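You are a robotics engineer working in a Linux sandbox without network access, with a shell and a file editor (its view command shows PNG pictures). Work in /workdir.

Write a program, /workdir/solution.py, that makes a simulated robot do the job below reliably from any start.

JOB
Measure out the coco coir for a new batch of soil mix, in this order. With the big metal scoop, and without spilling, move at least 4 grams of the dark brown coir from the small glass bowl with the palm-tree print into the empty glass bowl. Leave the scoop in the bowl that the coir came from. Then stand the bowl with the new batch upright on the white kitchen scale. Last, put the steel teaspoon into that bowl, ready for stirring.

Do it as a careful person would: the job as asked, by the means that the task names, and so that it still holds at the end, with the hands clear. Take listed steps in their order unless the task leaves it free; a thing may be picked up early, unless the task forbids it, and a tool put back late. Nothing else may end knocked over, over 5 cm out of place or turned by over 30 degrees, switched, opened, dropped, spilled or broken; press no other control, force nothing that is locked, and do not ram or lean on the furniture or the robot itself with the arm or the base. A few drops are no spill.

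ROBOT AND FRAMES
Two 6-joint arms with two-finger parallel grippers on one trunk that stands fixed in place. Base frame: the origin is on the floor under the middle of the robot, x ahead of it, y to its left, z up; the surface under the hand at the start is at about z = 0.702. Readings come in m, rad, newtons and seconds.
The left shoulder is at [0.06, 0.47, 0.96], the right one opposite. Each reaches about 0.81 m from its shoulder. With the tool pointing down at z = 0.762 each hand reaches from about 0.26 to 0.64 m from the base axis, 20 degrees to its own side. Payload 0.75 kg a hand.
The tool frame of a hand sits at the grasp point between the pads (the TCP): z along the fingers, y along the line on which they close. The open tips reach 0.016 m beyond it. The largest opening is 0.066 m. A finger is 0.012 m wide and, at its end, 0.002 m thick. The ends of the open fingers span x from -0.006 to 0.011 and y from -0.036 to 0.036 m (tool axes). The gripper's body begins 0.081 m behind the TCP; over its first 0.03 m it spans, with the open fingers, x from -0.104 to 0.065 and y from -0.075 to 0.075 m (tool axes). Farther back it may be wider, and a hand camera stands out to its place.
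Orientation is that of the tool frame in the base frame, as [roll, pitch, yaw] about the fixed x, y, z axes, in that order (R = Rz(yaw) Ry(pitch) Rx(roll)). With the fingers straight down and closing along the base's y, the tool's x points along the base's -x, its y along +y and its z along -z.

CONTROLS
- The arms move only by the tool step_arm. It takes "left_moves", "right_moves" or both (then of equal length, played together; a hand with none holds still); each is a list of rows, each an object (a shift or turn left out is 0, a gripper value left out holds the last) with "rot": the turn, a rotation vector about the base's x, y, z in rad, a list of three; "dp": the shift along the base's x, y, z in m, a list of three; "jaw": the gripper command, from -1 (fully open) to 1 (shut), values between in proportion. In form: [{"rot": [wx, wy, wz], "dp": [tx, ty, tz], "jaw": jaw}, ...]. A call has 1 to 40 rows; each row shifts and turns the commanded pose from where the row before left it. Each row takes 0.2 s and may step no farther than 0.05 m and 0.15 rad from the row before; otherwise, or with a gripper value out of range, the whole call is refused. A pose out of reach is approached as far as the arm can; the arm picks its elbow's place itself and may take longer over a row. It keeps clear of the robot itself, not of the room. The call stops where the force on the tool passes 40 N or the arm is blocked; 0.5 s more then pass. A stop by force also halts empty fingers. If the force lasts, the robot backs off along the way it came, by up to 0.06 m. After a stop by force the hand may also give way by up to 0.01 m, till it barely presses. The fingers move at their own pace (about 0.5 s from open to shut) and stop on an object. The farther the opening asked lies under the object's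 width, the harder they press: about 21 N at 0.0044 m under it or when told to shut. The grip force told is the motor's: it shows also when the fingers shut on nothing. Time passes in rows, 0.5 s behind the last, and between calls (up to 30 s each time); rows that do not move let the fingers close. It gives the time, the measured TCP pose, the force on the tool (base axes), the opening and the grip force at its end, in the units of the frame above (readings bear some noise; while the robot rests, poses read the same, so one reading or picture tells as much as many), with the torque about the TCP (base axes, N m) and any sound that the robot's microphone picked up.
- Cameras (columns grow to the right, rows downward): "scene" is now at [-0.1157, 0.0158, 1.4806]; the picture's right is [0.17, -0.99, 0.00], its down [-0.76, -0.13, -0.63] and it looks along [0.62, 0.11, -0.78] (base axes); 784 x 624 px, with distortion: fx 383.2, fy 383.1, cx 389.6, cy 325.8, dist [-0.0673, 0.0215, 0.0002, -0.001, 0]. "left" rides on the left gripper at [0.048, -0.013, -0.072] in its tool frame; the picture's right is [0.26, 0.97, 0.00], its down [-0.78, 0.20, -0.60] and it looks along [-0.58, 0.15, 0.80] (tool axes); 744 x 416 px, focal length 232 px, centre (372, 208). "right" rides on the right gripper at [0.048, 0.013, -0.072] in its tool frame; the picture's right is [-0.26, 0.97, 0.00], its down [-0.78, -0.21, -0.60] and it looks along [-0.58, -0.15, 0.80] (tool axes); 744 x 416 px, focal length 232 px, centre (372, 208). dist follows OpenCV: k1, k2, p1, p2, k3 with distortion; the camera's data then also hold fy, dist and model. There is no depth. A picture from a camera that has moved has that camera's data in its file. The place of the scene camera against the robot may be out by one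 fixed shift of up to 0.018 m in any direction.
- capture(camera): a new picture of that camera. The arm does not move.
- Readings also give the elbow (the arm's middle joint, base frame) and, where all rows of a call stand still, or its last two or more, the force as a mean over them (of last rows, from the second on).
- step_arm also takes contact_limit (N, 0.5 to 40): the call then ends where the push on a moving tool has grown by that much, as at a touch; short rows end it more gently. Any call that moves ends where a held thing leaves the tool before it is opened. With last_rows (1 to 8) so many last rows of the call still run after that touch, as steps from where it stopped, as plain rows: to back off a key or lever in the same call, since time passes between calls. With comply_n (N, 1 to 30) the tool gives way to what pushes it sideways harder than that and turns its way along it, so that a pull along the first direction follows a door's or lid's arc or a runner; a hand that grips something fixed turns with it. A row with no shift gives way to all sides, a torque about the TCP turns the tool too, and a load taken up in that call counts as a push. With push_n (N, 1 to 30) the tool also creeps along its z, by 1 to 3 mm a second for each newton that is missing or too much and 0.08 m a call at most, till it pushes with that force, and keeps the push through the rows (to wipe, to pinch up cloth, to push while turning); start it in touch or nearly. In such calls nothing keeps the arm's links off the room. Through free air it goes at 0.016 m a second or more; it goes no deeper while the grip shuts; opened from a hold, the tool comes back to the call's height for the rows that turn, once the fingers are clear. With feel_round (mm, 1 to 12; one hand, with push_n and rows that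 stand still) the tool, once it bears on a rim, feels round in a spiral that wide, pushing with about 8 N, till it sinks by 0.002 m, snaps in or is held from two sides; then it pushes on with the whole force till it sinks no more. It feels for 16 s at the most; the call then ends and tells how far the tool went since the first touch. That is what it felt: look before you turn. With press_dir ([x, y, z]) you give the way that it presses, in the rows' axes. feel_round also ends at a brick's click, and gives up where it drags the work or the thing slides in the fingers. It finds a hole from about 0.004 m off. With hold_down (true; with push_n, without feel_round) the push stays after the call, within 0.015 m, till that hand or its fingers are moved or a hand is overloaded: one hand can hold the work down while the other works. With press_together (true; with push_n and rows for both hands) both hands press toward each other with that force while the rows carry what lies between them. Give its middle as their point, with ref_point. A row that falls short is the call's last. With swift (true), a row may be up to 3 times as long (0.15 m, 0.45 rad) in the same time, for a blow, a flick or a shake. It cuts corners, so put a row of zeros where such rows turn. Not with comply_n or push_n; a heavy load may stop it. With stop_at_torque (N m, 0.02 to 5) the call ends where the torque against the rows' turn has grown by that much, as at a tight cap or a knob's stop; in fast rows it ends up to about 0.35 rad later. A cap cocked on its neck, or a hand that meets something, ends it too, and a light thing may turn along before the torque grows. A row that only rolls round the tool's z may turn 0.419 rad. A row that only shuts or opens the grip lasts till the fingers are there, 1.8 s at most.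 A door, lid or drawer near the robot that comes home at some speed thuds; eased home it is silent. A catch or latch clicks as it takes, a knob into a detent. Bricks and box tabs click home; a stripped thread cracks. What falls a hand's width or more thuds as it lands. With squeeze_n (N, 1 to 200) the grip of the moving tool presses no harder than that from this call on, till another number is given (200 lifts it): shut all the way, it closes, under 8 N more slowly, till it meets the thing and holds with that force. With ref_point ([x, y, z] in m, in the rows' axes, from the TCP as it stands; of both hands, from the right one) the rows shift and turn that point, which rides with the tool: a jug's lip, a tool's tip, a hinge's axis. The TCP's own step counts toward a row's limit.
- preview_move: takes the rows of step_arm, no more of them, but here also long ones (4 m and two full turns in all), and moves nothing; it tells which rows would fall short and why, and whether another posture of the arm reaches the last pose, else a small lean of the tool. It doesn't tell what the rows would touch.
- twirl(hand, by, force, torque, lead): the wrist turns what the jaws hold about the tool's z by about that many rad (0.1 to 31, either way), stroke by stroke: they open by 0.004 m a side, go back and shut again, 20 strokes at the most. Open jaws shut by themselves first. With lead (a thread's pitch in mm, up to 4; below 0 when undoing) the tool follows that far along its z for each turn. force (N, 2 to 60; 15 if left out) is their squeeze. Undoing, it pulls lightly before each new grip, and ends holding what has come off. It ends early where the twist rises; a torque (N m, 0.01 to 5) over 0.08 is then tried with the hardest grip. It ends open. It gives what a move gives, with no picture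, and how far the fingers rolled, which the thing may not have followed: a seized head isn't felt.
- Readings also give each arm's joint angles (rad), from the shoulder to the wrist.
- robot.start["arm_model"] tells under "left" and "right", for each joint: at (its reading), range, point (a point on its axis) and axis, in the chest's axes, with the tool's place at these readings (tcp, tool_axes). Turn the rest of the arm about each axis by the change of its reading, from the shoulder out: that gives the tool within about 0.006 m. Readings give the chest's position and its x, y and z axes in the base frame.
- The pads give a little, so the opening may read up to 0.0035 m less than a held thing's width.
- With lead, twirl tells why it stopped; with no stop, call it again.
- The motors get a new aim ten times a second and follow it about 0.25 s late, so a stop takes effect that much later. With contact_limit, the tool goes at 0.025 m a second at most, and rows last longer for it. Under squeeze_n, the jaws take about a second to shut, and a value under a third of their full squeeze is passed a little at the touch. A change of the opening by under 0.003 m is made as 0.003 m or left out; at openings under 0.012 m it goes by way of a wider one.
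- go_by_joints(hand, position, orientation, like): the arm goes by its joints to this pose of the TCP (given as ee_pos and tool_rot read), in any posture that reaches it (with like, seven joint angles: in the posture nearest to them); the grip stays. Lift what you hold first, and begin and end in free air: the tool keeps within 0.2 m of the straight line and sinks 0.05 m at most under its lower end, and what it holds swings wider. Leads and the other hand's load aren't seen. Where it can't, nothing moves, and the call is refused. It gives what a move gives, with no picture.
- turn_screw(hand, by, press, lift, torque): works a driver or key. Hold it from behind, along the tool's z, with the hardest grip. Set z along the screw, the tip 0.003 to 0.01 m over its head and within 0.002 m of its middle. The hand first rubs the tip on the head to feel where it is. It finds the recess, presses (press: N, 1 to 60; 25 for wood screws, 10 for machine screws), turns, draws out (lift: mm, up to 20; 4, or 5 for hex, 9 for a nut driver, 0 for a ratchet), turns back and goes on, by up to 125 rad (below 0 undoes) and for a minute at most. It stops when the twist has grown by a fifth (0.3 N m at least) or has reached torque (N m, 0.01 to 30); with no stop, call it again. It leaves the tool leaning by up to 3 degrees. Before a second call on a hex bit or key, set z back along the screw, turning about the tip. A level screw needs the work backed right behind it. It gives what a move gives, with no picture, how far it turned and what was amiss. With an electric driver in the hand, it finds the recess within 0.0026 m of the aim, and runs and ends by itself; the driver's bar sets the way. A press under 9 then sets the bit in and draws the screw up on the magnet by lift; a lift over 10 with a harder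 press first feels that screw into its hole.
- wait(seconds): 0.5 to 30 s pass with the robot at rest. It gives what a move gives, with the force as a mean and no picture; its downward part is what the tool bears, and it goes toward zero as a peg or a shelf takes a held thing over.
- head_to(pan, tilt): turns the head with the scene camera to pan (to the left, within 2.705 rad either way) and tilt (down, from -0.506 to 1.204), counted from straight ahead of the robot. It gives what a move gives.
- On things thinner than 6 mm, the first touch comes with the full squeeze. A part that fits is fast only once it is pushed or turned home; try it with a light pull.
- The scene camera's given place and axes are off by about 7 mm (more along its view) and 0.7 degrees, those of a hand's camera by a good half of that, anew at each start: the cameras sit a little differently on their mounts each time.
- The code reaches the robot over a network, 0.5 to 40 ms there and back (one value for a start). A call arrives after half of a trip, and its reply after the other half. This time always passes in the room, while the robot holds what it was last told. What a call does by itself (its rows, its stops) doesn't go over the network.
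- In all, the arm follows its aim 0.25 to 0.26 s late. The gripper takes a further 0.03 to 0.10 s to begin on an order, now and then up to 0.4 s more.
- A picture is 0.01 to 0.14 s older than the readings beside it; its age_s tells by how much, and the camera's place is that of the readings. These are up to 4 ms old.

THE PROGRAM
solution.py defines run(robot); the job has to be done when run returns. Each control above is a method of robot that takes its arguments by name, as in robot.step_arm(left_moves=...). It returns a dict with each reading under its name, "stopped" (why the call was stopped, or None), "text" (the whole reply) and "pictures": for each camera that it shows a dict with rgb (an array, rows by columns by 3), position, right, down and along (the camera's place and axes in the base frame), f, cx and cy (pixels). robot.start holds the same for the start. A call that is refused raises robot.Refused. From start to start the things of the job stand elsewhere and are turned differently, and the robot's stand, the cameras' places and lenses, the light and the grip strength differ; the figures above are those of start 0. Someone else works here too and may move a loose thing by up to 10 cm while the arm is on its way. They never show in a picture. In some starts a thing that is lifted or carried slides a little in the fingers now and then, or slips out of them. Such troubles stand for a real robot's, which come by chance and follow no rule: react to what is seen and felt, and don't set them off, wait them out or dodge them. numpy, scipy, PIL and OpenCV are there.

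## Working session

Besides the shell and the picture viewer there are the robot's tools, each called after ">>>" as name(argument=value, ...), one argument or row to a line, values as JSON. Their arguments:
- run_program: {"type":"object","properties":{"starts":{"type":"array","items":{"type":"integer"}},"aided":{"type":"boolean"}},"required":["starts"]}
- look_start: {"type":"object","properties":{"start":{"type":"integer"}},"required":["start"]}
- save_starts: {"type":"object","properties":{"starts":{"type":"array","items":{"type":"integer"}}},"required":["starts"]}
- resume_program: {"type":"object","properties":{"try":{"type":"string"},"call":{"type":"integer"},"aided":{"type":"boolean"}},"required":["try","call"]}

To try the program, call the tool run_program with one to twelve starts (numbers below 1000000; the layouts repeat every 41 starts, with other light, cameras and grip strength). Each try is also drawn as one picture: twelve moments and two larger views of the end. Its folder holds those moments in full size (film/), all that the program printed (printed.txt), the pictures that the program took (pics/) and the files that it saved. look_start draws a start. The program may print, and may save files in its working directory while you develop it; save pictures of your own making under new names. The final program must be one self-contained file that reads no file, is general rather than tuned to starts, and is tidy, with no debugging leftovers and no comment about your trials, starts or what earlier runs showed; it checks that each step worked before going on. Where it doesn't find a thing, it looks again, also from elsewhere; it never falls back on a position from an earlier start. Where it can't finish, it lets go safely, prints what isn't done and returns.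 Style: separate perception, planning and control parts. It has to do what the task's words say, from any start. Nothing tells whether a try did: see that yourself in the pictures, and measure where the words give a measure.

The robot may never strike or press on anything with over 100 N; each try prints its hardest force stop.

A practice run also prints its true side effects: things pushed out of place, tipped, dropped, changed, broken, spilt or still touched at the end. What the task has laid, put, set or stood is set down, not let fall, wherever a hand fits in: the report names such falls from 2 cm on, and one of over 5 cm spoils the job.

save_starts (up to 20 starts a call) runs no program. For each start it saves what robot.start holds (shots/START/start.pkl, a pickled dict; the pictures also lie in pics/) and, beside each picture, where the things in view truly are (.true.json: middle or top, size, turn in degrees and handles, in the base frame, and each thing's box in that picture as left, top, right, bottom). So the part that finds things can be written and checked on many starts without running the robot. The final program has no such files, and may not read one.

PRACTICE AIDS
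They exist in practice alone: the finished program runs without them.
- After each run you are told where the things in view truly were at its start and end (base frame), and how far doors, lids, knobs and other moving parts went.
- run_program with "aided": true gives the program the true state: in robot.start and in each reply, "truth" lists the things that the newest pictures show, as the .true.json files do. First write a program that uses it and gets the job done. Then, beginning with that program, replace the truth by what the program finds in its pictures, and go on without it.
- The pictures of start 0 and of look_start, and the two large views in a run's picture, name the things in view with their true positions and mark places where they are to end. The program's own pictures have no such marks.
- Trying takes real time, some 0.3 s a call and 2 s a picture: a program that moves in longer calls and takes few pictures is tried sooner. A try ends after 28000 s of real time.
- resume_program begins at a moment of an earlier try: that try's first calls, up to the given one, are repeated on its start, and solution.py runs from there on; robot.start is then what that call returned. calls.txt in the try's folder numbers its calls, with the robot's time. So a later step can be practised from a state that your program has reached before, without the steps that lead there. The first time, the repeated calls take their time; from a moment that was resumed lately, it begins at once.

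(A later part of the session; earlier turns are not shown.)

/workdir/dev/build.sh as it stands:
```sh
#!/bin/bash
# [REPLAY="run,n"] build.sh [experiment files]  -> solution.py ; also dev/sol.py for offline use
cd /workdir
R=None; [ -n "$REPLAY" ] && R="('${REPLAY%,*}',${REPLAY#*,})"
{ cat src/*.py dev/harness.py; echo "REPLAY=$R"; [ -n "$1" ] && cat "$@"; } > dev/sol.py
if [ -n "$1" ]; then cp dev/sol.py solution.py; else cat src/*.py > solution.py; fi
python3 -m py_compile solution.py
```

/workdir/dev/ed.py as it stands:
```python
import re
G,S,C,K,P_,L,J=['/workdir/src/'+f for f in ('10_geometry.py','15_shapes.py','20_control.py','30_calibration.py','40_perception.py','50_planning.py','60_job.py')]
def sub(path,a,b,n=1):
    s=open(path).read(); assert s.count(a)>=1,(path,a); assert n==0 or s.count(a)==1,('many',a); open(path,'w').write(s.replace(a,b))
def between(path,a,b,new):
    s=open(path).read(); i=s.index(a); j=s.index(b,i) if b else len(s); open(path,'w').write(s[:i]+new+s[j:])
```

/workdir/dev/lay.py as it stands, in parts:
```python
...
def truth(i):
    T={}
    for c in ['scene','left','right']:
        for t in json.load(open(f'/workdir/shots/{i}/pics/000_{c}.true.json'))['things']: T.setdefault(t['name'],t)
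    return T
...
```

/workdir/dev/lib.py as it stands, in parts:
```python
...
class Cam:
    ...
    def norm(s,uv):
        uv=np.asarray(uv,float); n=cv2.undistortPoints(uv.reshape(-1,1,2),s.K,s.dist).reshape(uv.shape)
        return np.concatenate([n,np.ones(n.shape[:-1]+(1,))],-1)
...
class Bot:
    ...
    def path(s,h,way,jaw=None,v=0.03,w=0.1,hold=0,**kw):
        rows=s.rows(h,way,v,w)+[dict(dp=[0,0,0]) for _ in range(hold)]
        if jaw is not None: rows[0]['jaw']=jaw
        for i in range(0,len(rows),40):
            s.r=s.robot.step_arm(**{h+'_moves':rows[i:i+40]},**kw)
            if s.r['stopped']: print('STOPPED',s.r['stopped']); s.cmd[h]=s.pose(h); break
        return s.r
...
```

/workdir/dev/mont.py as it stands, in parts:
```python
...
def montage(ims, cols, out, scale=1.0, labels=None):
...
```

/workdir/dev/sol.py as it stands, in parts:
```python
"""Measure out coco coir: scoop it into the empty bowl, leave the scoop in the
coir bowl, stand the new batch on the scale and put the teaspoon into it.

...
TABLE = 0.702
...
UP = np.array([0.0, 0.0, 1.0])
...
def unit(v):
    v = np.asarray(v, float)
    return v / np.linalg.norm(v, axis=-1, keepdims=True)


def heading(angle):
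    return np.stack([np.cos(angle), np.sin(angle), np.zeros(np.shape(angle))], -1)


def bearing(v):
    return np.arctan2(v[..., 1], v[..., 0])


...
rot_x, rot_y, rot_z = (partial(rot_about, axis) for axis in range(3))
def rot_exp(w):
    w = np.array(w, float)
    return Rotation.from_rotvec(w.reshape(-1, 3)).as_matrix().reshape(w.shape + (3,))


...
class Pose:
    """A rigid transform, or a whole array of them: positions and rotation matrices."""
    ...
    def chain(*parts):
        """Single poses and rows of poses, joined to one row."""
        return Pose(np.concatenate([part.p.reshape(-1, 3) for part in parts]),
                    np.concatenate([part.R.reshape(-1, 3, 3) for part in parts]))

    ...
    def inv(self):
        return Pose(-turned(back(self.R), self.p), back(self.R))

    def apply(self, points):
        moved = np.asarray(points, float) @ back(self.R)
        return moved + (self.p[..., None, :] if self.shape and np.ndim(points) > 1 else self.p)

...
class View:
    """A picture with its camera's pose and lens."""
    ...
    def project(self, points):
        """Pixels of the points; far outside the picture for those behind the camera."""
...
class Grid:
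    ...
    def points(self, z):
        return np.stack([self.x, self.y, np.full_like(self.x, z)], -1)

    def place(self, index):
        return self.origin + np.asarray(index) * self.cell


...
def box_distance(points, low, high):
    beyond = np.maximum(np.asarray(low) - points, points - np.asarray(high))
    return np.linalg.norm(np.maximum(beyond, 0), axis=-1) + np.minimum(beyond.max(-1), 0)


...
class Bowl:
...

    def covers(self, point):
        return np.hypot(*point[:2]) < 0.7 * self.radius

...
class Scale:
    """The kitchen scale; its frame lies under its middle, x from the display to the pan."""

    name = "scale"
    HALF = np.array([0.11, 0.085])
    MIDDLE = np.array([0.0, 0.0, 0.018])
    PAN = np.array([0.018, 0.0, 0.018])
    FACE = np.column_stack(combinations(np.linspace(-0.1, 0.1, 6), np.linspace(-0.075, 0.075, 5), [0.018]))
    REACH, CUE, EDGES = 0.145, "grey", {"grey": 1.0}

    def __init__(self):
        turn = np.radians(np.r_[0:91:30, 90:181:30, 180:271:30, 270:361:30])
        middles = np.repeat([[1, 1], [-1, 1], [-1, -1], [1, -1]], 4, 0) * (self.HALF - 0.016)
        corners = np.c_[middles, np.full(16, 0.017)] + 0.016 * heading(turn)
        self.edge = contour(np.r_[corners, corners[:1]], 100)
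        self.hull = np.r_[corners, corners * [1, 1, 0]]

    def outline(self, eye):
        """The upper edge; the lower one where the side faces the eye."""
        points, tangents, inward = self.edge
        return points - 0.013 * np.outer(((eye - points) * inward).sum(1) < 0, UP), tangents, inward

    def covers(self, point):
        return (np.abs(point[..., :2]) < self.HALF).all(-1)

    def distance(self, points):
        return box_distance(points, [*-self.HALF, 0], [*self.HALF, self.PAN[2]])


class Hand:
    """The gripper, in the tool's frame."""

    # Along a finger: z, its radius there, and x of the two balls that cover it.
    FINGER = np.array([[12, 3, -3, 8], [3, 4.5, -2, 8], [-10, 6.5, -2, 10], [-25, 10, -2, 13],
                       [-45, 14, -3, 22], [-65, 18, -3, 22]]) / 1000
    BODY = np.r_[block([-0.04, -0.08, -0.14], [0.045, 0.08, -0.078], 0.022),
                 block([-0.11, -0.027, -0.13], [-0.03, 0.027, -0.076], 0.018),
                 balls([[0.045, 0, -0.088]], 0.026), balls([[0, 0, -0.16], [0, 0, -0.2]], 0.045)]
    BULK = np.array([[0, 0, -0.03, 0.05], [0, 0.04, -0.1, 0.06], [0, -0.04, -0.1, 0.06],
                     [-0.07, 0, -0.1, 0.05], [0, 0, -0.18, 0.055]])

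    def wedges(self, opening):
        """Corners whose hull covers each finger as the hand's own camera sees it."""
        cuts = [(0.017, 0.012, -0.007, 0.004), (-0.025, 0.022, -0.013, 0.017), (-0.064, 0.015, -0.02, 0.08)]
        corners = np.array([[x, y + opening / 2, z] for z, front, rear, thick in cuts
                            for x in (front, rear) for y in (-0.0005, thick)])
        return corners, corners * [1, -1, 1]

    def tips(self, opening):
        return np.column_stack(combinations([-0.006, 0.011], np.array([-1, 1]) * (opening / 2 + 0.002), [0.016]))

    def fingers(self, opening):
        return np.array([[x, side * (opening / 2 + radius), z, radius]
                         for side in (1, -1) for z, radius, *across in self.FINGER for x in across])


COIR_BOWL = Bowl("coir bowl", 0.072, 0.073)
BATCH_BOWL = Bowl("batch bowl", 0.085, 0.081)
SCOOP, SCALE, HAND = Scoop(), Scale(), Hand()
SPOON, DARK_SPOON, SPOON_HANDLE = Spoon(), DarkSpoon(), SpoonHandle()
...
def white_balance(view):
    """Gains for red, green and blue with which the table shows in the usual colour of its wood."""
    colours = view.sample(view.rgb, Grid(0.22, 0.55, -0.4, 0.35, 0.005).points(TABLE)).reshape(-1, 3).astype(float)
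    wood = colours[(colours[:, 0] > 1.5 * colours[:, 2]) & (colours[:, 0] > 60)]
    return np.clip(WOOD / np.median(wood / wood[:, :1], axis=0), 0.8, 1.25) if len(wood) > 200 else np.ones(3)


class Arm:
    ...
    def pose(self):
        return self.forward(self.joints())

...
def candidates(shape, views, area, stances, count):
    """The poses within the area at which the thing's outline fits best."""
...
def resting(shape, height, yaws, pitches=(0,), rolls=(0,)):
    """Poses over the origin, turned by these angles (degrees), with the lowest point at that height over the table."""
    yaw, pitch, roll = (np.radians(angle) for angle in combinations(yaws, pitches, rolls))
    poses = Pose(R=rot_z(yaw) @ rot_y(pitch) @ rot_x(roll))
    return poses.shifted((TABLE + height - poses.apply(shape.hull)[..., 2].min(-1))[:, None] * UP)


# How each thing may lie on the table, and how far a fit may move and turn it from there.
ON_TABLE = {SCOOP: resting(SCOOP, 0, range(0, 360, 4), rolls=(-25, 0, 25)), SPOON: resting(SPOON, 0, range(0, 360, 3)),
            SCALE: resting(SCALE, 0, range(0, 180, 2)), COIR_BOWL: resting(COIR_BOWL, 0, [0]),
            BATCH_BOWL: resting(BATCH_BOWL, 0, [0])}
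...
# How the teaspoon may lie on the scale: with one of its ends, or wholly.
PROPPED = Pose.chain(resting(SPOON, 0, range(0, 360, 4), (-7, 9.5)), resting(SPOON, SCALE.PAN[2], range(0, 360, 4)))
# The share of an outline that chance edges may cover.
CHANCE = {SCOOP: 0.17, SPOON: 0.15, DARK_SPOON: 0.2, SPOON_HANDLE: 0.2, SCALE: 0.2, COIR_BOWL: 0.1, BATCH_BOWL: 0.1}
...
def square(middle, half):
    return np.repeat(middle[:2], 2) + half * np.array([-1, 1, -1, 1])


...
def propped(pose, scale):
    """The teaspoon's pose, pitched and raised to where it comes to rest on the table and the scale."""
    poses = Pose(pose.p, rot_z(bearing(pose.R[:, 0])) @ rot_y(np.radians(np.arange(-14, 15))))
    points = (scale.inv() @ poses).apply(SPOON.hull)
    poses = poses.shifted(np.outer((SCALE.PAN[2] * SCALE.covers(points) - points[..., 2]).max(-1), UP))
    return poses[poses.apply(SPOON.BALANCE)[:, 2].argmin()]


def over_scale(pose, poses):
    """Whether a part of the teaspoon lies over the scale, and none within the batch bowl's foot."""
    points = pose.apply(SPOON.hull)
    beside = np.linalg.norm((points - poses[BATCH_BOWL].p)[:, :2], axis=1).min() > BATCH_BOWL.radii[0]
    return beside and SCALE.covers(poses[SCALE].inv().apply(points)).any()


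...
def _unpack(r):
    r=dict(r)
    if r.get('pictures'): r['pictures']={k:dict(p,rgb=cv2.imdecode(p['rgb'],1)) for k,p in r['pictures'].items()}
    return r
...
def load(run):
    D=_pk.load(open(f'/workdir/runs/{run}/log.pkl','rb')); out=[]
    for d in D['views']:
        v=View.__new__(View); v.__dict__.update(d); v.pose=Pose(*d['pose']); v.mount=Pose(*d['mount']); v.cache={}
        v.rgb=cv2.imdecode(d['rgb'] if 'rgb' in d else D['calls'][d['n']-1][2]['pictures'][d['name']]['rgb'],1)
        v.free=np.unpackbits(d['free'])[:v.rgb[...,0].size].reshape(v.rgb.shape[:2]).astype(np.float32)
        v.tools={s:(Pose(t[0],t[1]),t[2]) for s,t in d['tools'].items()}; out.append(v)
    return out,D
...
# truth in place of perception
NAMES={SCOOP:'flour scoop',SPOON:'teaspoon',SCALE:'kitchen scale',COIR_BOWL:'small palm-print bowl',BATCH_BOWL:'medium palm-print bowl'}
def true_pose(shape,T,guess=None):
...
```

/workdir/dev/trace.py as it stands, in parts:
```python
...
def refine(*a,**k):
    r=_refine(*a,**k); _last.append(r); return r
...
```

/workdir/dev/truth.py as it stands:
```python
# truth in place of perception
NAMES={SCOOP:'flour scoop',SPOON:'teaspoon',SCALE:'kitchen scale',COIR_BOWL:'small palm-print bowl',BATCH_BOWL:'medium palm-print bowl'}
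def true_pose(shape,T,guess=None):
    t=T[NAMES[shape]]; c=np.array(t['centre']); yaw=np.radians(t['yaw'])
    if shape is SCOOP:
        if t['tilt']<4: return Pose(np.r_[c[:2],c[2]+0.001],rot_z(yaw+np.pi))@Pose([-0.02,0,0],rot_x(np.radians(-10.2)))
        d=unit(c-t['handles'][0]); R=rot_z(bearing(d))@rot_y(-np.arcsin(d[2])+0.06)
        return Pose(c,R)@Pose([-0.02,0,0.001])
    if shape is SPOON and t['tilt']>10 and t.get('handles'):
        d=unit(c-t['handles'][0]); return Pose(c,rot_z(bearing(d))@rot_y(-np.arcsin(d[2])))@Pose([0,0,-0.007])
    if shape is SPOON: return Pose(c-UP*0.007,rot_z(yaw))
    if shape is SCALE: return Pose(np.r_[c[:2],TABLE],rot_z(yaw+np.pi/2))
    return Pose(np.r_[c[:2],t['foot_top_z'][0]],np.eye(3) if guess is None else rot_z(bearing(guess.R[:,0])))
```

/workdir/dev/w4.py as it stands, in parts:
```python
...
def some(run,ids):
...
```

```bash
cd /workdir/dev; cat w9.py w4.py
```

```text
# overlay of guess (red) and best in-hand fit (green): run fit_index
import sys; sys.path.insert(0,'/workdir/dev')
from w4 import *; import sol
def getfit(run,k):
    D=pickle.load(open(f'/workdir/runs/{run}/log.pkl','rb'))
    gains={nm:white_balance(View(p,nm)) for nm,p in sol._unpack(D['start'])['pictures'].items()}
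    name,sh,args,ids,res=D['fits'][k]; V,_=some(run,ids)
    for v in V: v.rgb=cv2.transform(v.rgb,np.diag(gains[v.name]))
    return name,sh,args,V,res
def overlay(V,shape,poses,out='/workdir/view/a.png',half=130,scale=1.6):
    ims=[]
    for v in V:
        im=v.rgb[...,::-1].copy(); im[v.free<0.5]=(im[v.free<0.5]*0.6+[60,0,0]).astype(np.uint8)
        c=np.clip(v.project(poses[-1].apply(shape.MIDDLE)).astype(int),half,np.array(im.shape[1::-1])-half)
        im=cv2.resize(im[c[1]-half:c[1]+half,c[0]-half:c[0]+half],None,fx=scale,fy=scale)
        for T,col in zip(poses,[(0,0,255),(0,255,0),(255,255,0)]):
            for u in v.project(outline_from(shape,T,v.pose.p)[0]): cv2.circle(im,tuple(((u-c+half)*scale).astype(int)),1,col,-1)
        ims.append(im)
    montage(ims,4,out,1.0,[v.name for v in V])
if __name__=='__main__':
    name,sh,args,V,res=getfit(sys.argv[1],int(sys.argv[2])); g,grip=Pose(*args[0]),Pose(*args[1])
    pivot=Pose(grip.p,g.R); out=[]
    for ang in np.column_stack(combinations([0,-15,15,-30,30,-45,45],[0,-12,12,24,-24],[0,-10,10])):
        st=pivot@Pose(R=rot_exp(np.radians(ang)))@pivot.inv()@g
        p,e=refine(SCOOP,st,V,[0.006,0.004,0.004,0.15,0.15,0.06],grip.p); out.append(((e-0.17).sum(),e.mean(),ang,p))
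    out.sort(key=lambda o:-o[0])
    for o in out[:6]: print(round(o[0],1),round(o[1],2),o[2],np.round(np.degrees(rot_log((g.inv()@o[3]).R))),np.round((g.inv()@o[3]).p*1000))
    overlay(V,SCOOP,[g,out[0][3]])
import sys,glob,pickle; sys.path.insert(0,'/workdir/dev')
from sol import *; from mont import montage
def some(run,ids):
    D=pickle.load(open(f'/workdir/runs/{run}/log.pkl','rb')); out=[]
    for k in ids:
        d=D['views'][k]
        v=View.__new__(View); v.__dict__.update(d); v.pose=Pose(*d['pose']); v.mount=Pose(*d['mount'])
        v.rgb=cv2.imdecode(D['calls'][d['n']-1][2]['pictures'][d['name']]['rgb'],1)
        v.free=np.unpackbits(d['free'])[:v.rgb[...,0].size].reshape(v.rgb.shape[:2]).astype(np.float32)
        v.tools={s:(Pose(t[0],t[1]),t[2]) for s,t in d['tools'].items()}; out.append(v)
    return out,D
if __name__=='__main__':
    ids=[int(x) for x in sys.argv[2:]]
    V,D=some(sys.argv[1],ids)
    montage([(v.rgb if v.name!='scene' else v.rgb[100:516,20:764])[...,::-1] for v in V],2,'/workdir/view/a.png',1.0,[f'{k} {v.name} call {v.n}' for k,v in zip(ids,V)])
```

```bash
cd /workdir/dev; export OMP_NUM_THREADS=1; cat > w15.py <<'E'
# crops round the true teaspoon: run:view,view,... ...
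import sys; sys.path.insert(0,'/workdir/dev')
from w4 import *
ims=[];lab=[]
for arg in sys.argv[1:]:
    run,ids=arg.split(':'); V,D=some(run,[int(x) for x in ids.split(',')])
    for v in V:
        t=v.truth['teaspoon']; c=np.clip(v.project(np.array(t['centre'])).astype(int),110,np.array(v.rgb.shape[1::-1])-110)
        ims.append(cv2.resize(v.rgb[c[1]-110:c[1]+110,c[0]-110:c[0]+110,::-1],None,fx=1.7,fy=1.7,interpolation=cv2.INTER_CUBIC)); lab.append(f"{run[-2:]} {v.name} tilt{t['tilt']}")
montage(ims,4,'/workdir/view/a.png',1.0,lab)
E
python3 w15.py 036_start20:47,48,50 036_start25:51,52,54 036_start14:47,50,77,78,80,82
```

```text
(no output)
```

View /workdir/view/a.png

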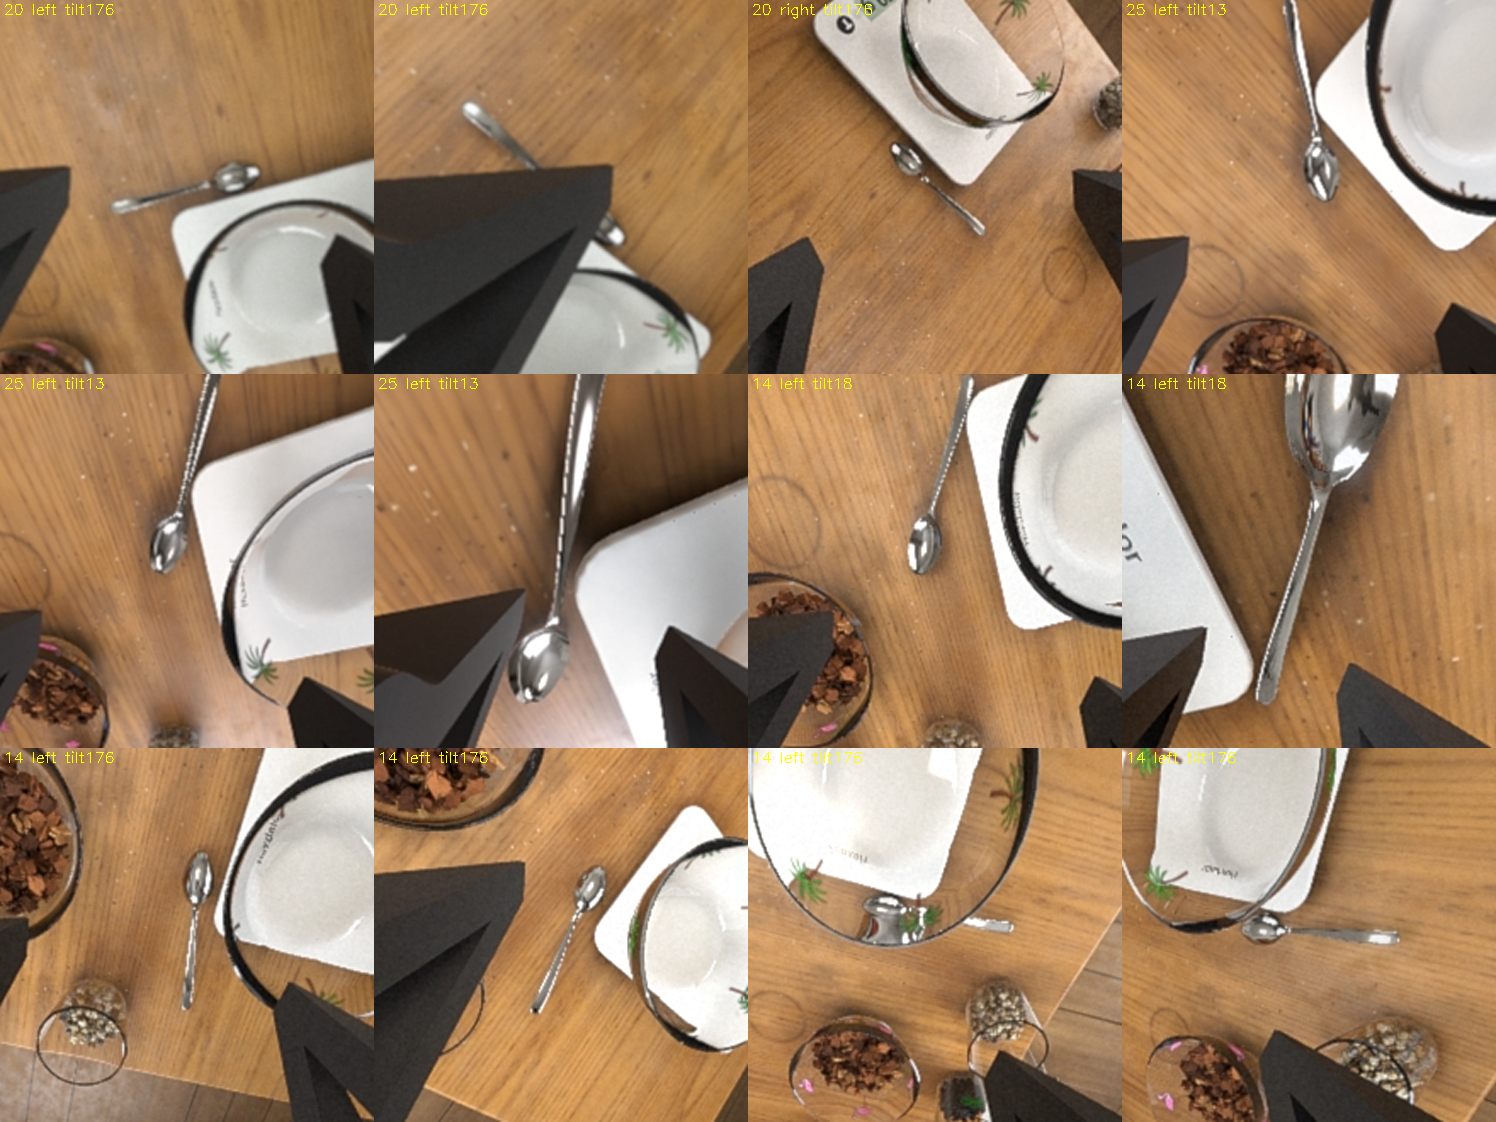

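```bash
cd /workdir/runs; for s in 15 16 1; do echo "=== $s"; sed -n '/DROP/,$p' 036_start$s/out.txt | grep "DROP\|TRUE\|TROUBLE\|MOVED.*\(bowl\|scale\)\|locate teas\|\->.*open\|STOPPED" | grep -v "None ev" | sed 's/^ *//; s/locate teaspoon //; s/ [0-9.]*s$//; s/est \[[^]]*\].*//; s/the teaspoon//; s/medium palm-print//; s/moved.*//; s/ err.*//' | cut -c1-110 | uniq | head -64; done
```

```text
=== 15
DROP [391 338 845] ypr[31 25  0]
TROUBLE 176  isn't in the fingers
#24 v52-54 [371 332 744] ypr[ 31  37 -11] ev 0.44/162 other 0.22/162 
TRUE [0.372, 0.338, 0.757] 33.0 156 
#26 v55-56 [369 331 744] ypr[31 40 -9] ev 0.46/108 other 0.41/98 
-> left open 0.0053 planned [-13   0  18] ypr[  0 -27 180]
#29 v65-67 [372 368 753] ypr[-60  48   7] ev 0.50/162 other 0.28/162 
TRUE [0.372, 0.36, 0.764] -61.0 149 
#31 v68-70 [372 368 755] ypr[-60  48   6] ev 0.54/127 other 0.18/108 
TRUE [0.372, 0.36, 0.764] -61.0 149 
#33 v71-72 [372 370 754] ypr[-60  48   9] ev 0.60/98 other 0.49/60 
-> left open 0.0055 planned [-15   0  20] ypr[180  36 180]
DROP [498 265 845] ypr[-29  16   0]
TROUBLE 258  isn't in the fingers
#38 v80-85 [257 359 716] ypr[91  1  0] ev 0.40/288 other 0.33/311 
TRUE [0.486, 0.289, 0.764] -38.0 67 
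TROUBLE 278  can't be picked up where it lies
#40 v86-88 [261 389 712] ypr[88  6  0] ev 0.41/261 other 0.34/260 
TRUE [0.486, 0.289, 0.764] -38.0 67 
#42 v89-90 [261 387 713] ypr[89  4  0] ev 0.46/147 other 0.37/180 
TROUBLE 294  isn't in the fingers
MOVED 295  bowl [0.389, 0.34, 0.76] -88.0 -> [0.393, 0.338, 0.76] -88.0 tilt 0
MOVED 295 kitchen scale [0.371, 0.34, 0.711] -91.0 -> [0.376, 0.337, 0.711] -91.0 tilt 0
#43 v91-93 [265 337 719] ypr[-90   1   0] ev 0.40/231 other 0.33/258 
TRUE [0.487, 0.287, 0.765] -36.0 68 
TROUBLE 386  isn't where it was last seen
TRUE [0.487, 0.287, 0.765] -36.0 68 
TROUBLE 461  isn't where it was last seen
#59 v152-156 [264 287 715] ypr[-89   3   0] ev 0.43/269 other 0.40/284 
TRUE [0.487, 0.287, 0.765] -36.0 68 
#61 v157-158 [264 338 717] ypr[-91   3   0] ev 0.42/139 other 0.46/97 
TROUBLE 477  isn't where it was
#62 v159-161 [264 286 719] ypr[-90   1   0] ev 0.42/232 other 0.37/257 
TRUE [0.487, 0.287, 0.765] -36.0 68 
#64 v162-163 [265 288 714] ypr[-89   3   0] ev 0.41/139 other 0.31/167 
TROUBLE 496  isn't in the fingers
=== 16
DROP [439 204 845] ypr[-77  27   0]
TROUBLE 154  isn't in the fingers
#22 v47-51 [460 256 702] ypr[-134    0    0] ev 0.37/360 other 0.30/355 
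TRUE [0.465, 0.258, 0.713] -131.0 165 
#24 v52-53 [465 262 711] ypr[-134   -7    0] ev 0.44/151 other 0.33/180 
TROUBLE 171  isn't where it was
#25 v54-56 [460 256 702] ypr[-134    0    0] ev 0.35/270 other 0.31/247 
TRUE [0.465, 0.258, 0.713] -131.0 165 
#27 v57-58 [465 262 710] ypr[-134   -7    0] ev 0.43/138 other 0.32/171 
TROUBLE 190  isn't in the fingers
#28 v59-61 [460 256 702] ypr[-134    0    0] ev 0.36/270 other 0.29/247 
TRUE [0.465, 0.258, 0.713] -131.0 165 
#30 v62-63 [464 257 709] ypr[-132   -5    0] ev 0.46/153 other 0.31/157 
TROUBLE 210  isn't in the fingers
#31 v64-66 [463 258 710] ypr[-132   -6    0] ev 0.42/270 other 0.32/226 
TRUE [0.465, 0.258, 0.713] -131.0 165 
#33 v67-68 [466 263 710] ypr[-134   -7    0] ev 0.43/149 other 0.42/97 
TROUBLE 231  isn't in the fingers
#34 v69-71 [464 261 711] ypr[-133   -6    0] ev 0.40/270 other 0.31/243 
TRUE [0.465, 0.258, 0.713] -131.0 165 
#36 v72-73 [463 256 710] ypr[-132   -8    0] ev 0.47/147 other 0.32/142 
-> left open 0.0068 planned [-35   0  17] ypr[  0   0 180]
MOVED 252  bowl [0.339, 0.188, 0.76] -94.0 -> [0.336, 0.189, 0.76] -92.0 tilt 0
#39 v82-84 [338 221 753] ypr[-91  47   9] ev 0.57/108 other 0.34/108 
TRUE [0.337, 0.215, 0.764] -92.0 150 
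#41 v85-87 [338 222 753] ypr[-91  47  10] ev 0.57/108 other 0.33/117 
TRUE [0.337, 0.215, 0.764] -92.0 150 
#43 v88-89 [337 227 751] ypr[-93  26  -2] ev 0.67/54 other 0.06/50 
TROUBLE 299  isn't where it was
#44 v90-92 [335 223 756] ypr[-93  48  -4] ev 0.53/108 other 0.11/139 
TRUE [0.337, 0.215, 0.764] -92.0 150 
#46 v93-94 [336 226 754] ypr[-92  49   1] ev 0.59/78 other 0.38/104 
-> left open 0.0057 planned [-15   0  20] ypr[180  36 180]
DROP [370  72 845] ypr[-32  33   0]
TROUBLE 330  isn't in the fingers
#48 v99-101 [368  76 709] ypr[-31  11   0] ev 0.44/263 other 0.37/224 
TRUE [0.37, 0.075, 0.712] -32.0 175 
#50 v102-103 [373  74 710] ypr[-30   9   0] ev 0.52/109 other 0.30/168 
MOVED 345  bowl [0.336, 0.189, 0.76] -92.0 -> [0.335, 0.192, 0.76] -92.0 tilt 0
-> left open 0.0049 planned [-8 -1 17] ypr[   0    0 -175]
#53 v112-114 [293 186 751] ypr[14 51  2] ev 0.44/162 other 0.29/153 
TRUE [0.301, 0.187, 0.766] 13.0 147 
#55 v115-117 [290 186 753] ypr[14 52  7] ev 0.42/160 other 0.22/162 
TRUE [0.301, 0.187, 0.766] 13.0 147 
#57 v118-119 [290 186 753] ypr[15 52  9] ev 0.38/100 other 0.33/88 
TROUBLE 401  isn't in the fingers
#58 v120-122 [318 185 756] ypr[31 28 -8] ev 0.52/122 other 0.40/108 
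TRUE [0.321, 0.188, 0.76] 31.0 29 
#60 v123-124 [319 187 756] ypr[30 29 -8] ev 0.46/106 other 0.47/92 
-> left open 0.0051 planned [-11   0  18] ypr[  0 -15 180]
DROP [260  91 845] ypr[-92  29   0]
TROUBLE 435  isn't in the fingers
#65 v132-137 [207 142 713] ypr[-89   4   0] ev 0.43/168 other 0.31/347 
TRUE [0.27, 0.152, 0.729] -84.0 173 
TROUBLE 456  can't be picked up where it lies
TRUE [0.27, 0.152, 0.729] -84.0 173 
TROUBLE 532  isn't where it was last seen
#74 v166-170 [419 173 719] ypr[-100    0   -1] ev 0.41/206 other 0.40/180 
TRUE [0.27, 0.152, 0.729] -84.0 173 
MOVED 545  bowl [0.334, 0.194, 0.76] -92.0 -> [0.325, 0.189, 0.774] -87.0 tilt 24
MOVED 546  bowl [0.325, 0.189, 0.774] -87.0 -> [0.325, 0.189, 0.774] -87.0 tilt 25
MOVED 549  bowl [0.325, 0.189, 0.774] -87.0 -> [0.297, 0.184, 0.76] -92.0 tilt 0
TRUE [0.236, 0.115, 0.728] 2.0 176 
TROUBLE 626  isn't where it was last seen
=== 1
DROP [379 134 845] ypr[15 11  0]
TROUBLE 160  isn't in the fingers
#21 v47-49 [364 128 757] ypr[31 28 18] ev 0.46/162 other 0.31/162 
TRUE [0.375, 0.131, 0.759] 30.0 30 
#23 v50-51 [365 131 756] ypr[31 28 30] ev 0.50/108 other 0.36/102 
TROUBLE 173  isn't where it was
#24 v52-54 [367 130 752] ypr[32 27 25] ev 0.53/162 other 0.35/162 
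TRUE [0.375, 0.131, 0.759] 30.0 30 
#26 v55-56 [365 124 756] ypr[29 27  2] ev 0.57/108 other 0.33/93 
TROUBLE 186  isn't where it was
#27 v57-59 [363 129 754] ypr[33 29 31] ev 0.49/162 other 0.33/162 
TRUE [0.375, 0.131, 0.759] 30.0 30 
#29 v60-61 [363 128 754] ypr[32 26 23] ev 0.53/108 other 0.28/95 
-> left open 0.005 planned [-15   1  18] ypr[  4 -36 174]
#32 v70-72 [359 105 762] ypr[54 34 -2] ev 0.38/108 other 0.20/108 
TRUE [0.379, 0.128, 0.758] 55.0 29 
#34 v73-75 [368 126 753] ypr[58 26 20] ev 0.54/162 other 0.10/162 
TRUE [0.379, 0.128, 0.758] 55.0 29 
#36 v76-77 [370 115 755] ypr[ 54  25 -20] ev 0.61/105 other 0.15/94 
TROUBLE 254  isn't where it was
#37 v78-80 [368 117 751] ypr[54 31 -7] ev 0.41/108 other 0.38/108 
TRUE [0.379, 0.128, 0.758] 55.0 29 
#39 v81-82 [364 123 751] ypr[59 29 31] ev 0.69/95 other 0.54/89 
TROUBLE 267  isn't where it was
#40 v83-85 [367 123 753] ypr[57 27 15] ev 0.59/108 other 0.44/108 
TRUE [0.379, 0.128, 0.758] 55.0 29 
#42 v86-87 [366 126 756] ypr[61 24 14] ev 0.39/94 other 0.47/69 
-> left open 0.002 planned [-13   0  20] ypr[180  27 180]
DROP [406  31 845] ypr[90 20  0]
TROUBLE 299  isn't in the fingers
#44 v92-94 [391 120 755] ypr[ 84  26 -26] ev 0.48/161 other 0.43/145 
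TRUE [0.395, 0.125, 0.76] 90.0 31 
#46 v95-96 [389 115 753] ypr[88 28 -5] ev 0.59/72 other 0.71/54 
TROUBLE 313  isn't where it was
#47 v97-99 [383 115 757] ypr[93 28 28] ev 0.39/123 other 0.29/110 
TRUE [0.395, 0.125, 0.76] 90.0 31 
#49 v100-101 [385 115 754] ypr[91 28 14] ev 0.57/108 other 0.30/70 
TROUBLE 326  isn't where it was
#50 v102-104 [384 119 754] ypr[91 27 17] ev 0.55/132 other 0.44/134 
TRUE [0.395, 0.125, 0.76] 90.0 31 
#52 v105-107 [388 115 755] ypr[88 28 -2] ev 0.56/162 other 0.25/153 
TRUE [0.395, 0.125, 0.76] 90.0 31 
#54 v108-109 [389 115 753] ypr[88 29 -3] ev 0.60/105 other 0.30/52 
-> left open 0.0053 planned [-11   0  18] ypr[  0 -15 180]
DROP [362  -3 845] ypr[-165   34    0]
TROUBLE 363  isn't in the fingers
#56 v114-116 [406   6 702] ypr[178   0   0] ev 0.54/241 other 0.28/236 
TRUE [0.414, 0.011, 0.709] 179.0 0 
#58 v117-118 [408   5 702] ypr[178   0   0] ev 0.60/126 other 0.28/135 
-> right open 0.0017 planned [-5  2 20] ypr[ -3  15 170]
#59 v119-121 [269 -69 702] ypr[-128    0    0] ev 0.51/246 other 0.28/112 
TRUE [0.279, -0.065, 0.709] -125.0 18 
#61 v122-123 [267 -70 702] ypr[-127    0    0] ev 0.41/113 other 0.34/86 
-> left open 0.005 planned [-13   0  20] ypr[180  27 180]
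#64 v132-134 [356 160 761] ypr[-43  40   3] ev 0.54/162 other 0.25/160 
TRUE [0.363, 0.165, 0.771] -41.0 43 
#66 v135-137 [357 162 762] ypr[-42  40   9] ev 0.53/135 other 0.22/56 
TRUE [0.363, 0.165, 0.771] -41.0 43 
#68 v138-139 [352 166 770] ypr[-41  41  14] ev 0.56/108 other 0.64/46 
-> left open 0.0059 planned [-13   0  20] ypr[180  27 180]
DROP [468 171 845] ypr[-105   32    0]
TROUBLE 471  isn't in the fingers
#70 v144-146 [249  89 713] ypr[-90   5   0] ev 0.48/129 other 0.35/222 
TRUE [0.536, 0.17, 0.71] 96.0 176 grep: warning: stray \ before -
grep: warning: stray \ before -
grep: warning: stray \ before -
```

```bash
cd /workdir/dev; export OMP_NUM_THREADS=1 OPENBLAS_NUM_THREADS=1; python3 - <<'E'
from ed import *
between(S,'    HALF = np.array([0.11, 0.085])','    MIDDLE = np.array([0.0, 0.0, 0.018])','''    HALF, CORNER = np.array([0.11, 0.085]), 0.016
''')
sub(S,'''(self.HALF - 0.016)
        corners = np.c_[middles, np.full(16, 0.017)] + 0.016 * heading(turn)''','''(self.HALF - self.CORNER)
        corners = np.c_[middles, np.full(16, 0.017)] + self.CORNER * heading(turn)''')
between(S,'''    def covers(self, point):
        return (np.abs(point[..., :2])''','class Hand','''    def beside(self, points):
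        """How far the points lie outside its edge, as seen from above."""
        return box_distance(points[..., :2], self.CORNER - self.HALF, self.HALF - self.CORNER) - self.CORNER

    def covers(self, point):
        return self.beside(point) < 0

    def distance(self, points):
        return box_distance(np.stack([self.beside(points), points[..., 2]], -1), [-1, -1], [0, self.PAN[2]])


''')
sub(P_,'''# How each thing may lie on the table, and how far a fit may move and turn it from there.
ON_TABLE = {SCOOP: resting(SCOOP, 0, range(0, 360, 4), rolls=(-25, 0, 25)), SPOON: resting(SPOON, 0, range(0, 360, 3)),
''','''def either_way_up(poses):
    """The teaspoon's poses, and the same with it turned over."""
    return Pose.chain(poses, poses @ OVERTURNED)


def face_up(pose):
    """A teaspoon that is turned over is gripped like one that lies right in its place."""
    return pose if pose is None or pose.R[2, 2] > 0 else pose @ OVERTURNED.inv()


OVERTURNED = resting(SPOON, -TABLE, [0], [4], [180])[0]
# How each thing may lie on the table, and how far a fit may move and turn it from there.
ON_TABLE = {SCOOP: resting(SCOOP, 0, range(0, 360, 4), rolls=(-25, 0, 25)),
            SPOON: either_way_up(resting(SPOON, 0, range(0, 360, 3))),
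''')
sub(P_,'''PROPPED = Pose.chain(resting(SPOON, 0, range(0, 360, 4), (-7, 9.5)), resting(SPOON, SCALE.PAN[2], range(0, 360, 4)))
''','''PROPPED = either_way_up(Pose.chain(resting(SPOON, 0, range(0, 360, 4), (-7, 9)),
                                   resting(SPOON, SCALE.PAN[2], range(0, 360, 4))))
''')
sub(P_,'''    poses = Pose(pose.p, rot_z(bearing(pose.R[:, 0])) @ rot_y(np.radians(np.arange(-14, 15))))
''','''    poses = Pose(pose.p, rot_exp(np.outer(np.radians(np.arange(-20, 21)), unit(np.cross(UP, pose.R[:, 0])))) @ pose.R)
''')
E
cd ..; dev/build.sh dev/truth.py dev/trace.py; cd dev; cat > s1.py <<'E'
# on-scale hypotheses against the truth
import sys; sys.path.insert(0,'/workdir/dev')
from w9 import *; import sol
SH={s.name:s for s in (SCOOP,SPOON,SCALE,COIR_BOWL,BATCH_BOWL)}
def fits_of(run,kinds=('locate',)):
    D=pickle.load(open(f'/workdir/runs/{run}/log.pkl','rb'))
    gains={nm:white_balance(View(p,nm)) for nm,p in sol._unpack(D['start'])['pictures'].items()}
    for k,(name,sh,args,ids,res) in enumerate(D['fits']):
        if sh!='teaspoon' or name not in kinds: continue
        def views(ids=ids):
            out=[]
            for i in ids:
                d=D['views'][i]; v=View.__new__(View); v.__dict__.update(d); v.pose=Pose(*d['pose']); v.mount=Pose(*d['mount'])
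                v.rgb=cv2.transform(cv2.imdecode(D['calls'][d['n']-1][2]['pictures'][d['name']]['rgb'],1),np.diag(gains[v.name]))
                v.free=np.unpackbits(d['free'])[:v.rgb[...,0].size].reshape(v.rgb.shape[:2]).astype(np.float32); out.append(v)
            return out
        yield k,name,{SH[n]:Pose(*T) for n,T in args[0].items()},views,D['views'][ids[-1]]['truth'].get('teaspoon'),res
class Part(DarkSpoon):
    def __init__(s,m): super().__init__(); s.m=m(*s.edge[0].T[:2])
    def outline(s,eye): return s.edge[:,s.m]
PARTS=[Part(lambda x,y:(x<0.022)&(y>0)),Part(lambda x,y:(x<0.022)&(y<0)),Part(lambda x,y:(x>0.022)&(y>0)),Part(lambda x,y:(x>0.022)&(y<0))]
if __name__=='__main__':
  print(OVERTURNED.p,OVERTURNED.apply(SPOON.STATIONS[:,:3]*[1,0,1])[:,2]*1000)
  for run in sys.argv[1:]:
    seen={}
    for k,name,poses,views,t,res in fits_of(run):
        c=np.array(t['centre']); key=tuple(c.round(2)); seen[key]=seen.get(key,0)+1
        if seen[key]>5 or c[2]>0.75 or k<20: continue
        V=views(); area=square(poses[SCALE].p,SCALE.REACH+0.03)
        starts=[propped(s,poses[SCALE]) for look in (SPOON,DARK_SPOON) for s in candidates(look,V,area,PROPPED,10)]
        R=[refine(DARK_SPOON,s,V,[0.02,0.02,0.002,0.02,0.04,0.2]) for s in starts]
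        R=[(p,e) for p,e in R if len(e)>20]; out=[]
        for true in (1,0):
            Q=[(p,e) for p,e in R if (np.linalg.norm((p.p-c)[:2])<0.02)==true and (true or np.linalg.norm((p.p-c)[:2])>0.05 and over_scale(p,poses))]
            if not Q: out.append('-'); continue
            pe=[[np.r_[refine(q,p,V,[1e-5]*6,reach=0.002)[1],0].mean() for q in PARTS] for p,e in Q]
            b=int(np.argmax([min(x) for x in pe])); p,e=Q[b]
            out.append(f"{e.mean():.2f} {np.round(pe[b],2)} {'F' if p.R[2,2]<0 else 'U'}")
        print(run[-2:],k,len(V),c[2],t['tilt'],' | '.join(out),flush=True)
E
(python3 s1.py 036_start16 036_start25 > /tmp/a.txt &  python3 s1.py 036_start20 036_start14 036_start1 > /tmp/b.txt; wait); cat /tmp/a.txt; tail -n +2 /tmp/b.txt
```

```text
[0.    0.    0.015] [17.426 16.578 12.689  6.815  0.872 -0.035  1.542  2.48   2.78   2.511  1.953  1.674]
16 21 3 0.713 165 0.36 [0.61 0.56 0.23 0.24] U | 0.24 [0.28 0.21 0.2  0.26] U
16 22 4 0.713 165 0.38 [0.35 0.49 0.38 0.16] U | 0.21 [0.29 0.18 0.15 0.22] U
16 24 2 0.713 165 0.41 [0.43 0.58 0.27 0.28] F | 0.16 [0.16 0.06 0.13 0.49] F
16 25 3 0.713 165 0.40 [0.54 0.52 0.38 0.39] F | 0.18 [0.15 0.13 0.13 0.44] F
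16 27 2 0.713 165 0.43 [0.51 0.57 0.28 0.36] F | 0.22 [0.15 0.28 0.12 0.4 ] U
16 48 3 0.712 175 0.50 [0.63 0.56 0.57 0.5 ] F | 0.41 [0.63 0.57 0.12 0.39] F
16 50 2 0.712 175 0.50 [0.5  0.45 0.5  0.51] U | 0.36 [0.32 0.64 0.28 0.2 ] U
16 62 3 0.729 173 - | 0.28 [0.34 0.37 0.21 0.15] U
16 63 4 0.729 173 - | 0.27 [0.38 0.35 0.18 0.14] U
16 64 4 0.729 173 - | 0.35 [0.56 0.59 0.15 0.19] F
16 65 4 0.729 173 - | 0.35 [0.54 0.58 0.27 0.15] F
16 67 3 0.729 173 - | 0.23 [0.27 0.23 0.24 0.18] F
16 77 3 0.728 176 - | 0.43 [0.44 0.45 0.26 0.39] F
16 78 4 0.728 176 0.22 [0.14 0.22 0.27 0.23] U | 0.32 [0.31 0.32 0.27 0.37] F
16 79 4 0.728 176 - | 0.36 [0.3  0.55 0.22 0.32] U
16 80 4 0.728 176 0.33 [0.44 0.45 0.23 0.22] F | 0.24 [0.24 0.36 0.23 0.15] F
16 81 4 0.728 176 - | 0.28 [0.25 0.3  0.34 0.24] F
25 20 3 0.709 0 0.56 [0.67 0.65 0.59 0.57] U | 0.25 [0.38 0.23 0.12 0.3 ] U
25 22 2 0.709 0 0.51 [0.67 0.51 0.3  0.38] F | 0.36 [0.25 0.38 0.18 0.12] F
25 24 3 0.709 13 0.48 [0.56 0.47 0.47 0.4 ] F | 0.22 [0.18 0.24 0.28 0.16] U
25 26 2 0.709 13 0.42 [0.51 0.63 0.16 0.36] U | 0.26 [0.19 0.35 0.23 0.21] U
25 27 3 0.709 18 0.48 [0.48 0.65 0.37 0.46] U | 0.30 [0.46 0.35 0.18 0.13] U
25 29 2 0.709 18 0.34 [0.5  0.4  0.31 0.13] F | 0.30 [0.35 0.35 0.4  0.25] U
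25 30 3 0.709 18 0.37 [0.39 0.44 0.41 0.28] F | 0.21 [0.21 0.21 0.24 0.23] U
25 31 3 0.709 18 0.38 [0.39 0.45 0.44 0.32] F | 0.16 [0.09 0.22 0.07 0.24] F
25 33 2 0.709 18 0.38 [0.5  0.46 0.21 0.17] U | 0.23 [0.23 0.25 0.21 0.25] U
20 21 3 0.71 176 0.43 [0.48 0.59 0.39 0.57] F | 0.32 [0.23 0.24 0.52 0.41] F
20 22 4 0.71 176 0.46 [0.56 0.56 0.44 0.57] F | 0.30 [0.23 0.2  0.53 0.37] F
20 23 4 0.71 176 0.39 [0.48 0.46 0.39 0.42] F | 0.28 [0.26 0.28 0.44 0.27] F
20 24 4 0.71 176 0.42 [0.44 0.55 0.46 0.47] F | 0.24 [0.37 0.24 0.14 0.11] U
20 25 4 0.71 176 0.33 [0.32 0.53 0.36 0.34] F | 0.30 [0.28 0.28 0.46 0.28] F
14 21 3 0.709 18 0.47 [0.51 0.57 0.46 0.5 ] U | 0.25 [0.29 0.25 0.04 0.38] U
14 23 2 0.709 18 0.48 [0.56 0.62 0.25 0.28] U | 0.19 [0.11 0.17 0.28 0.17] U
14 35 3 0.71 176 0.49 [0.54 0.64 0.44 0.54] F | 0.30 [0.45 0.29 0.14 0.24] U
14 36 4 0.71 176 0.43 [0.49 0.57 0.45 0.45] F | 0.34 [0.45 0.42 0.22 0.14] F
14 37 4 0.71 176 0.42 [0.47 0.54 0.4  0.45] F | 0.28 [0.28 0.48 0.26 0.14] U
14 38 4 0.71 176 0.30 [0.35 0.4  0.31 0.15] F | 0.32 [0.41 0.4  0.15 0.22] F
14 39 4 0.71 176 0.40 [0.42 0.47 0.32 0.48] F | 0.26 [0.47 0.48 0.16 0.15] F
t1 56 3 0.709 0 0.55 [0.67 0.67 0.56 0.58] U | 0.27 [0.49 0.28 0.11 0.11] F
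t1 58 2 0.709 0 0.60 [0.64 0.67 0.6  0.53] U | 0.28 [0.22 0.29 0.11 0.52] F
t1 59 3 0.709 18 - | 0.38 [0.55 0.44 0.19 0.18] F
t1 61 2 0.709 18 - | 0.26 [0.55 0.01 0.51 0.05] F
t1 70 3 0.71 176 0.40 [0.54 0.35 0.44 0.4 ] F | 0.29 [0.3  0.29 0.22 0.52] F
t1 72 2 0.71 176 - | 0.15 [0.16 0.15 0.12 0.22] U
t1 73 3 0.71 176 - | 0.42 [0.5  0.52 0.15 0.23] F
t1 75 2 0.71 176 - | 0.21 [0.18 0.27 0.1  0.26] U
t1 76 3 0.71 176 - | 0.23 [0.16 0.33 0.16 0.2 ] F
```

```bash
cd /workdir/dev; export OMP_NUM_THREADS=1; grep "#\(62\|64\|65\|77\|80\|48\|21\) " ../runs/036_start16/out.txt | cut -c1-50; python3 w15.py 036_start16:47,48,99,100,130,131,133,135,137,188,189,191 
```

```text
   #21 locate teaspoon v47-49 None ev - other 0.36
   #48 locate teaspoon v99-101 [368  76 709] ypr[-
   #62 locate teaspoon v129-131 None ev - other 0.
   #64 locate teaspoon v130-135 None ev - other 0.
   #65 locate teaspoon v132-137 [207 142 713] ypr[
   #77 locate teaspoon v173-175 None ev - other 0.
   #80 locate teaspoon v176-181 None ev - other 0.
```

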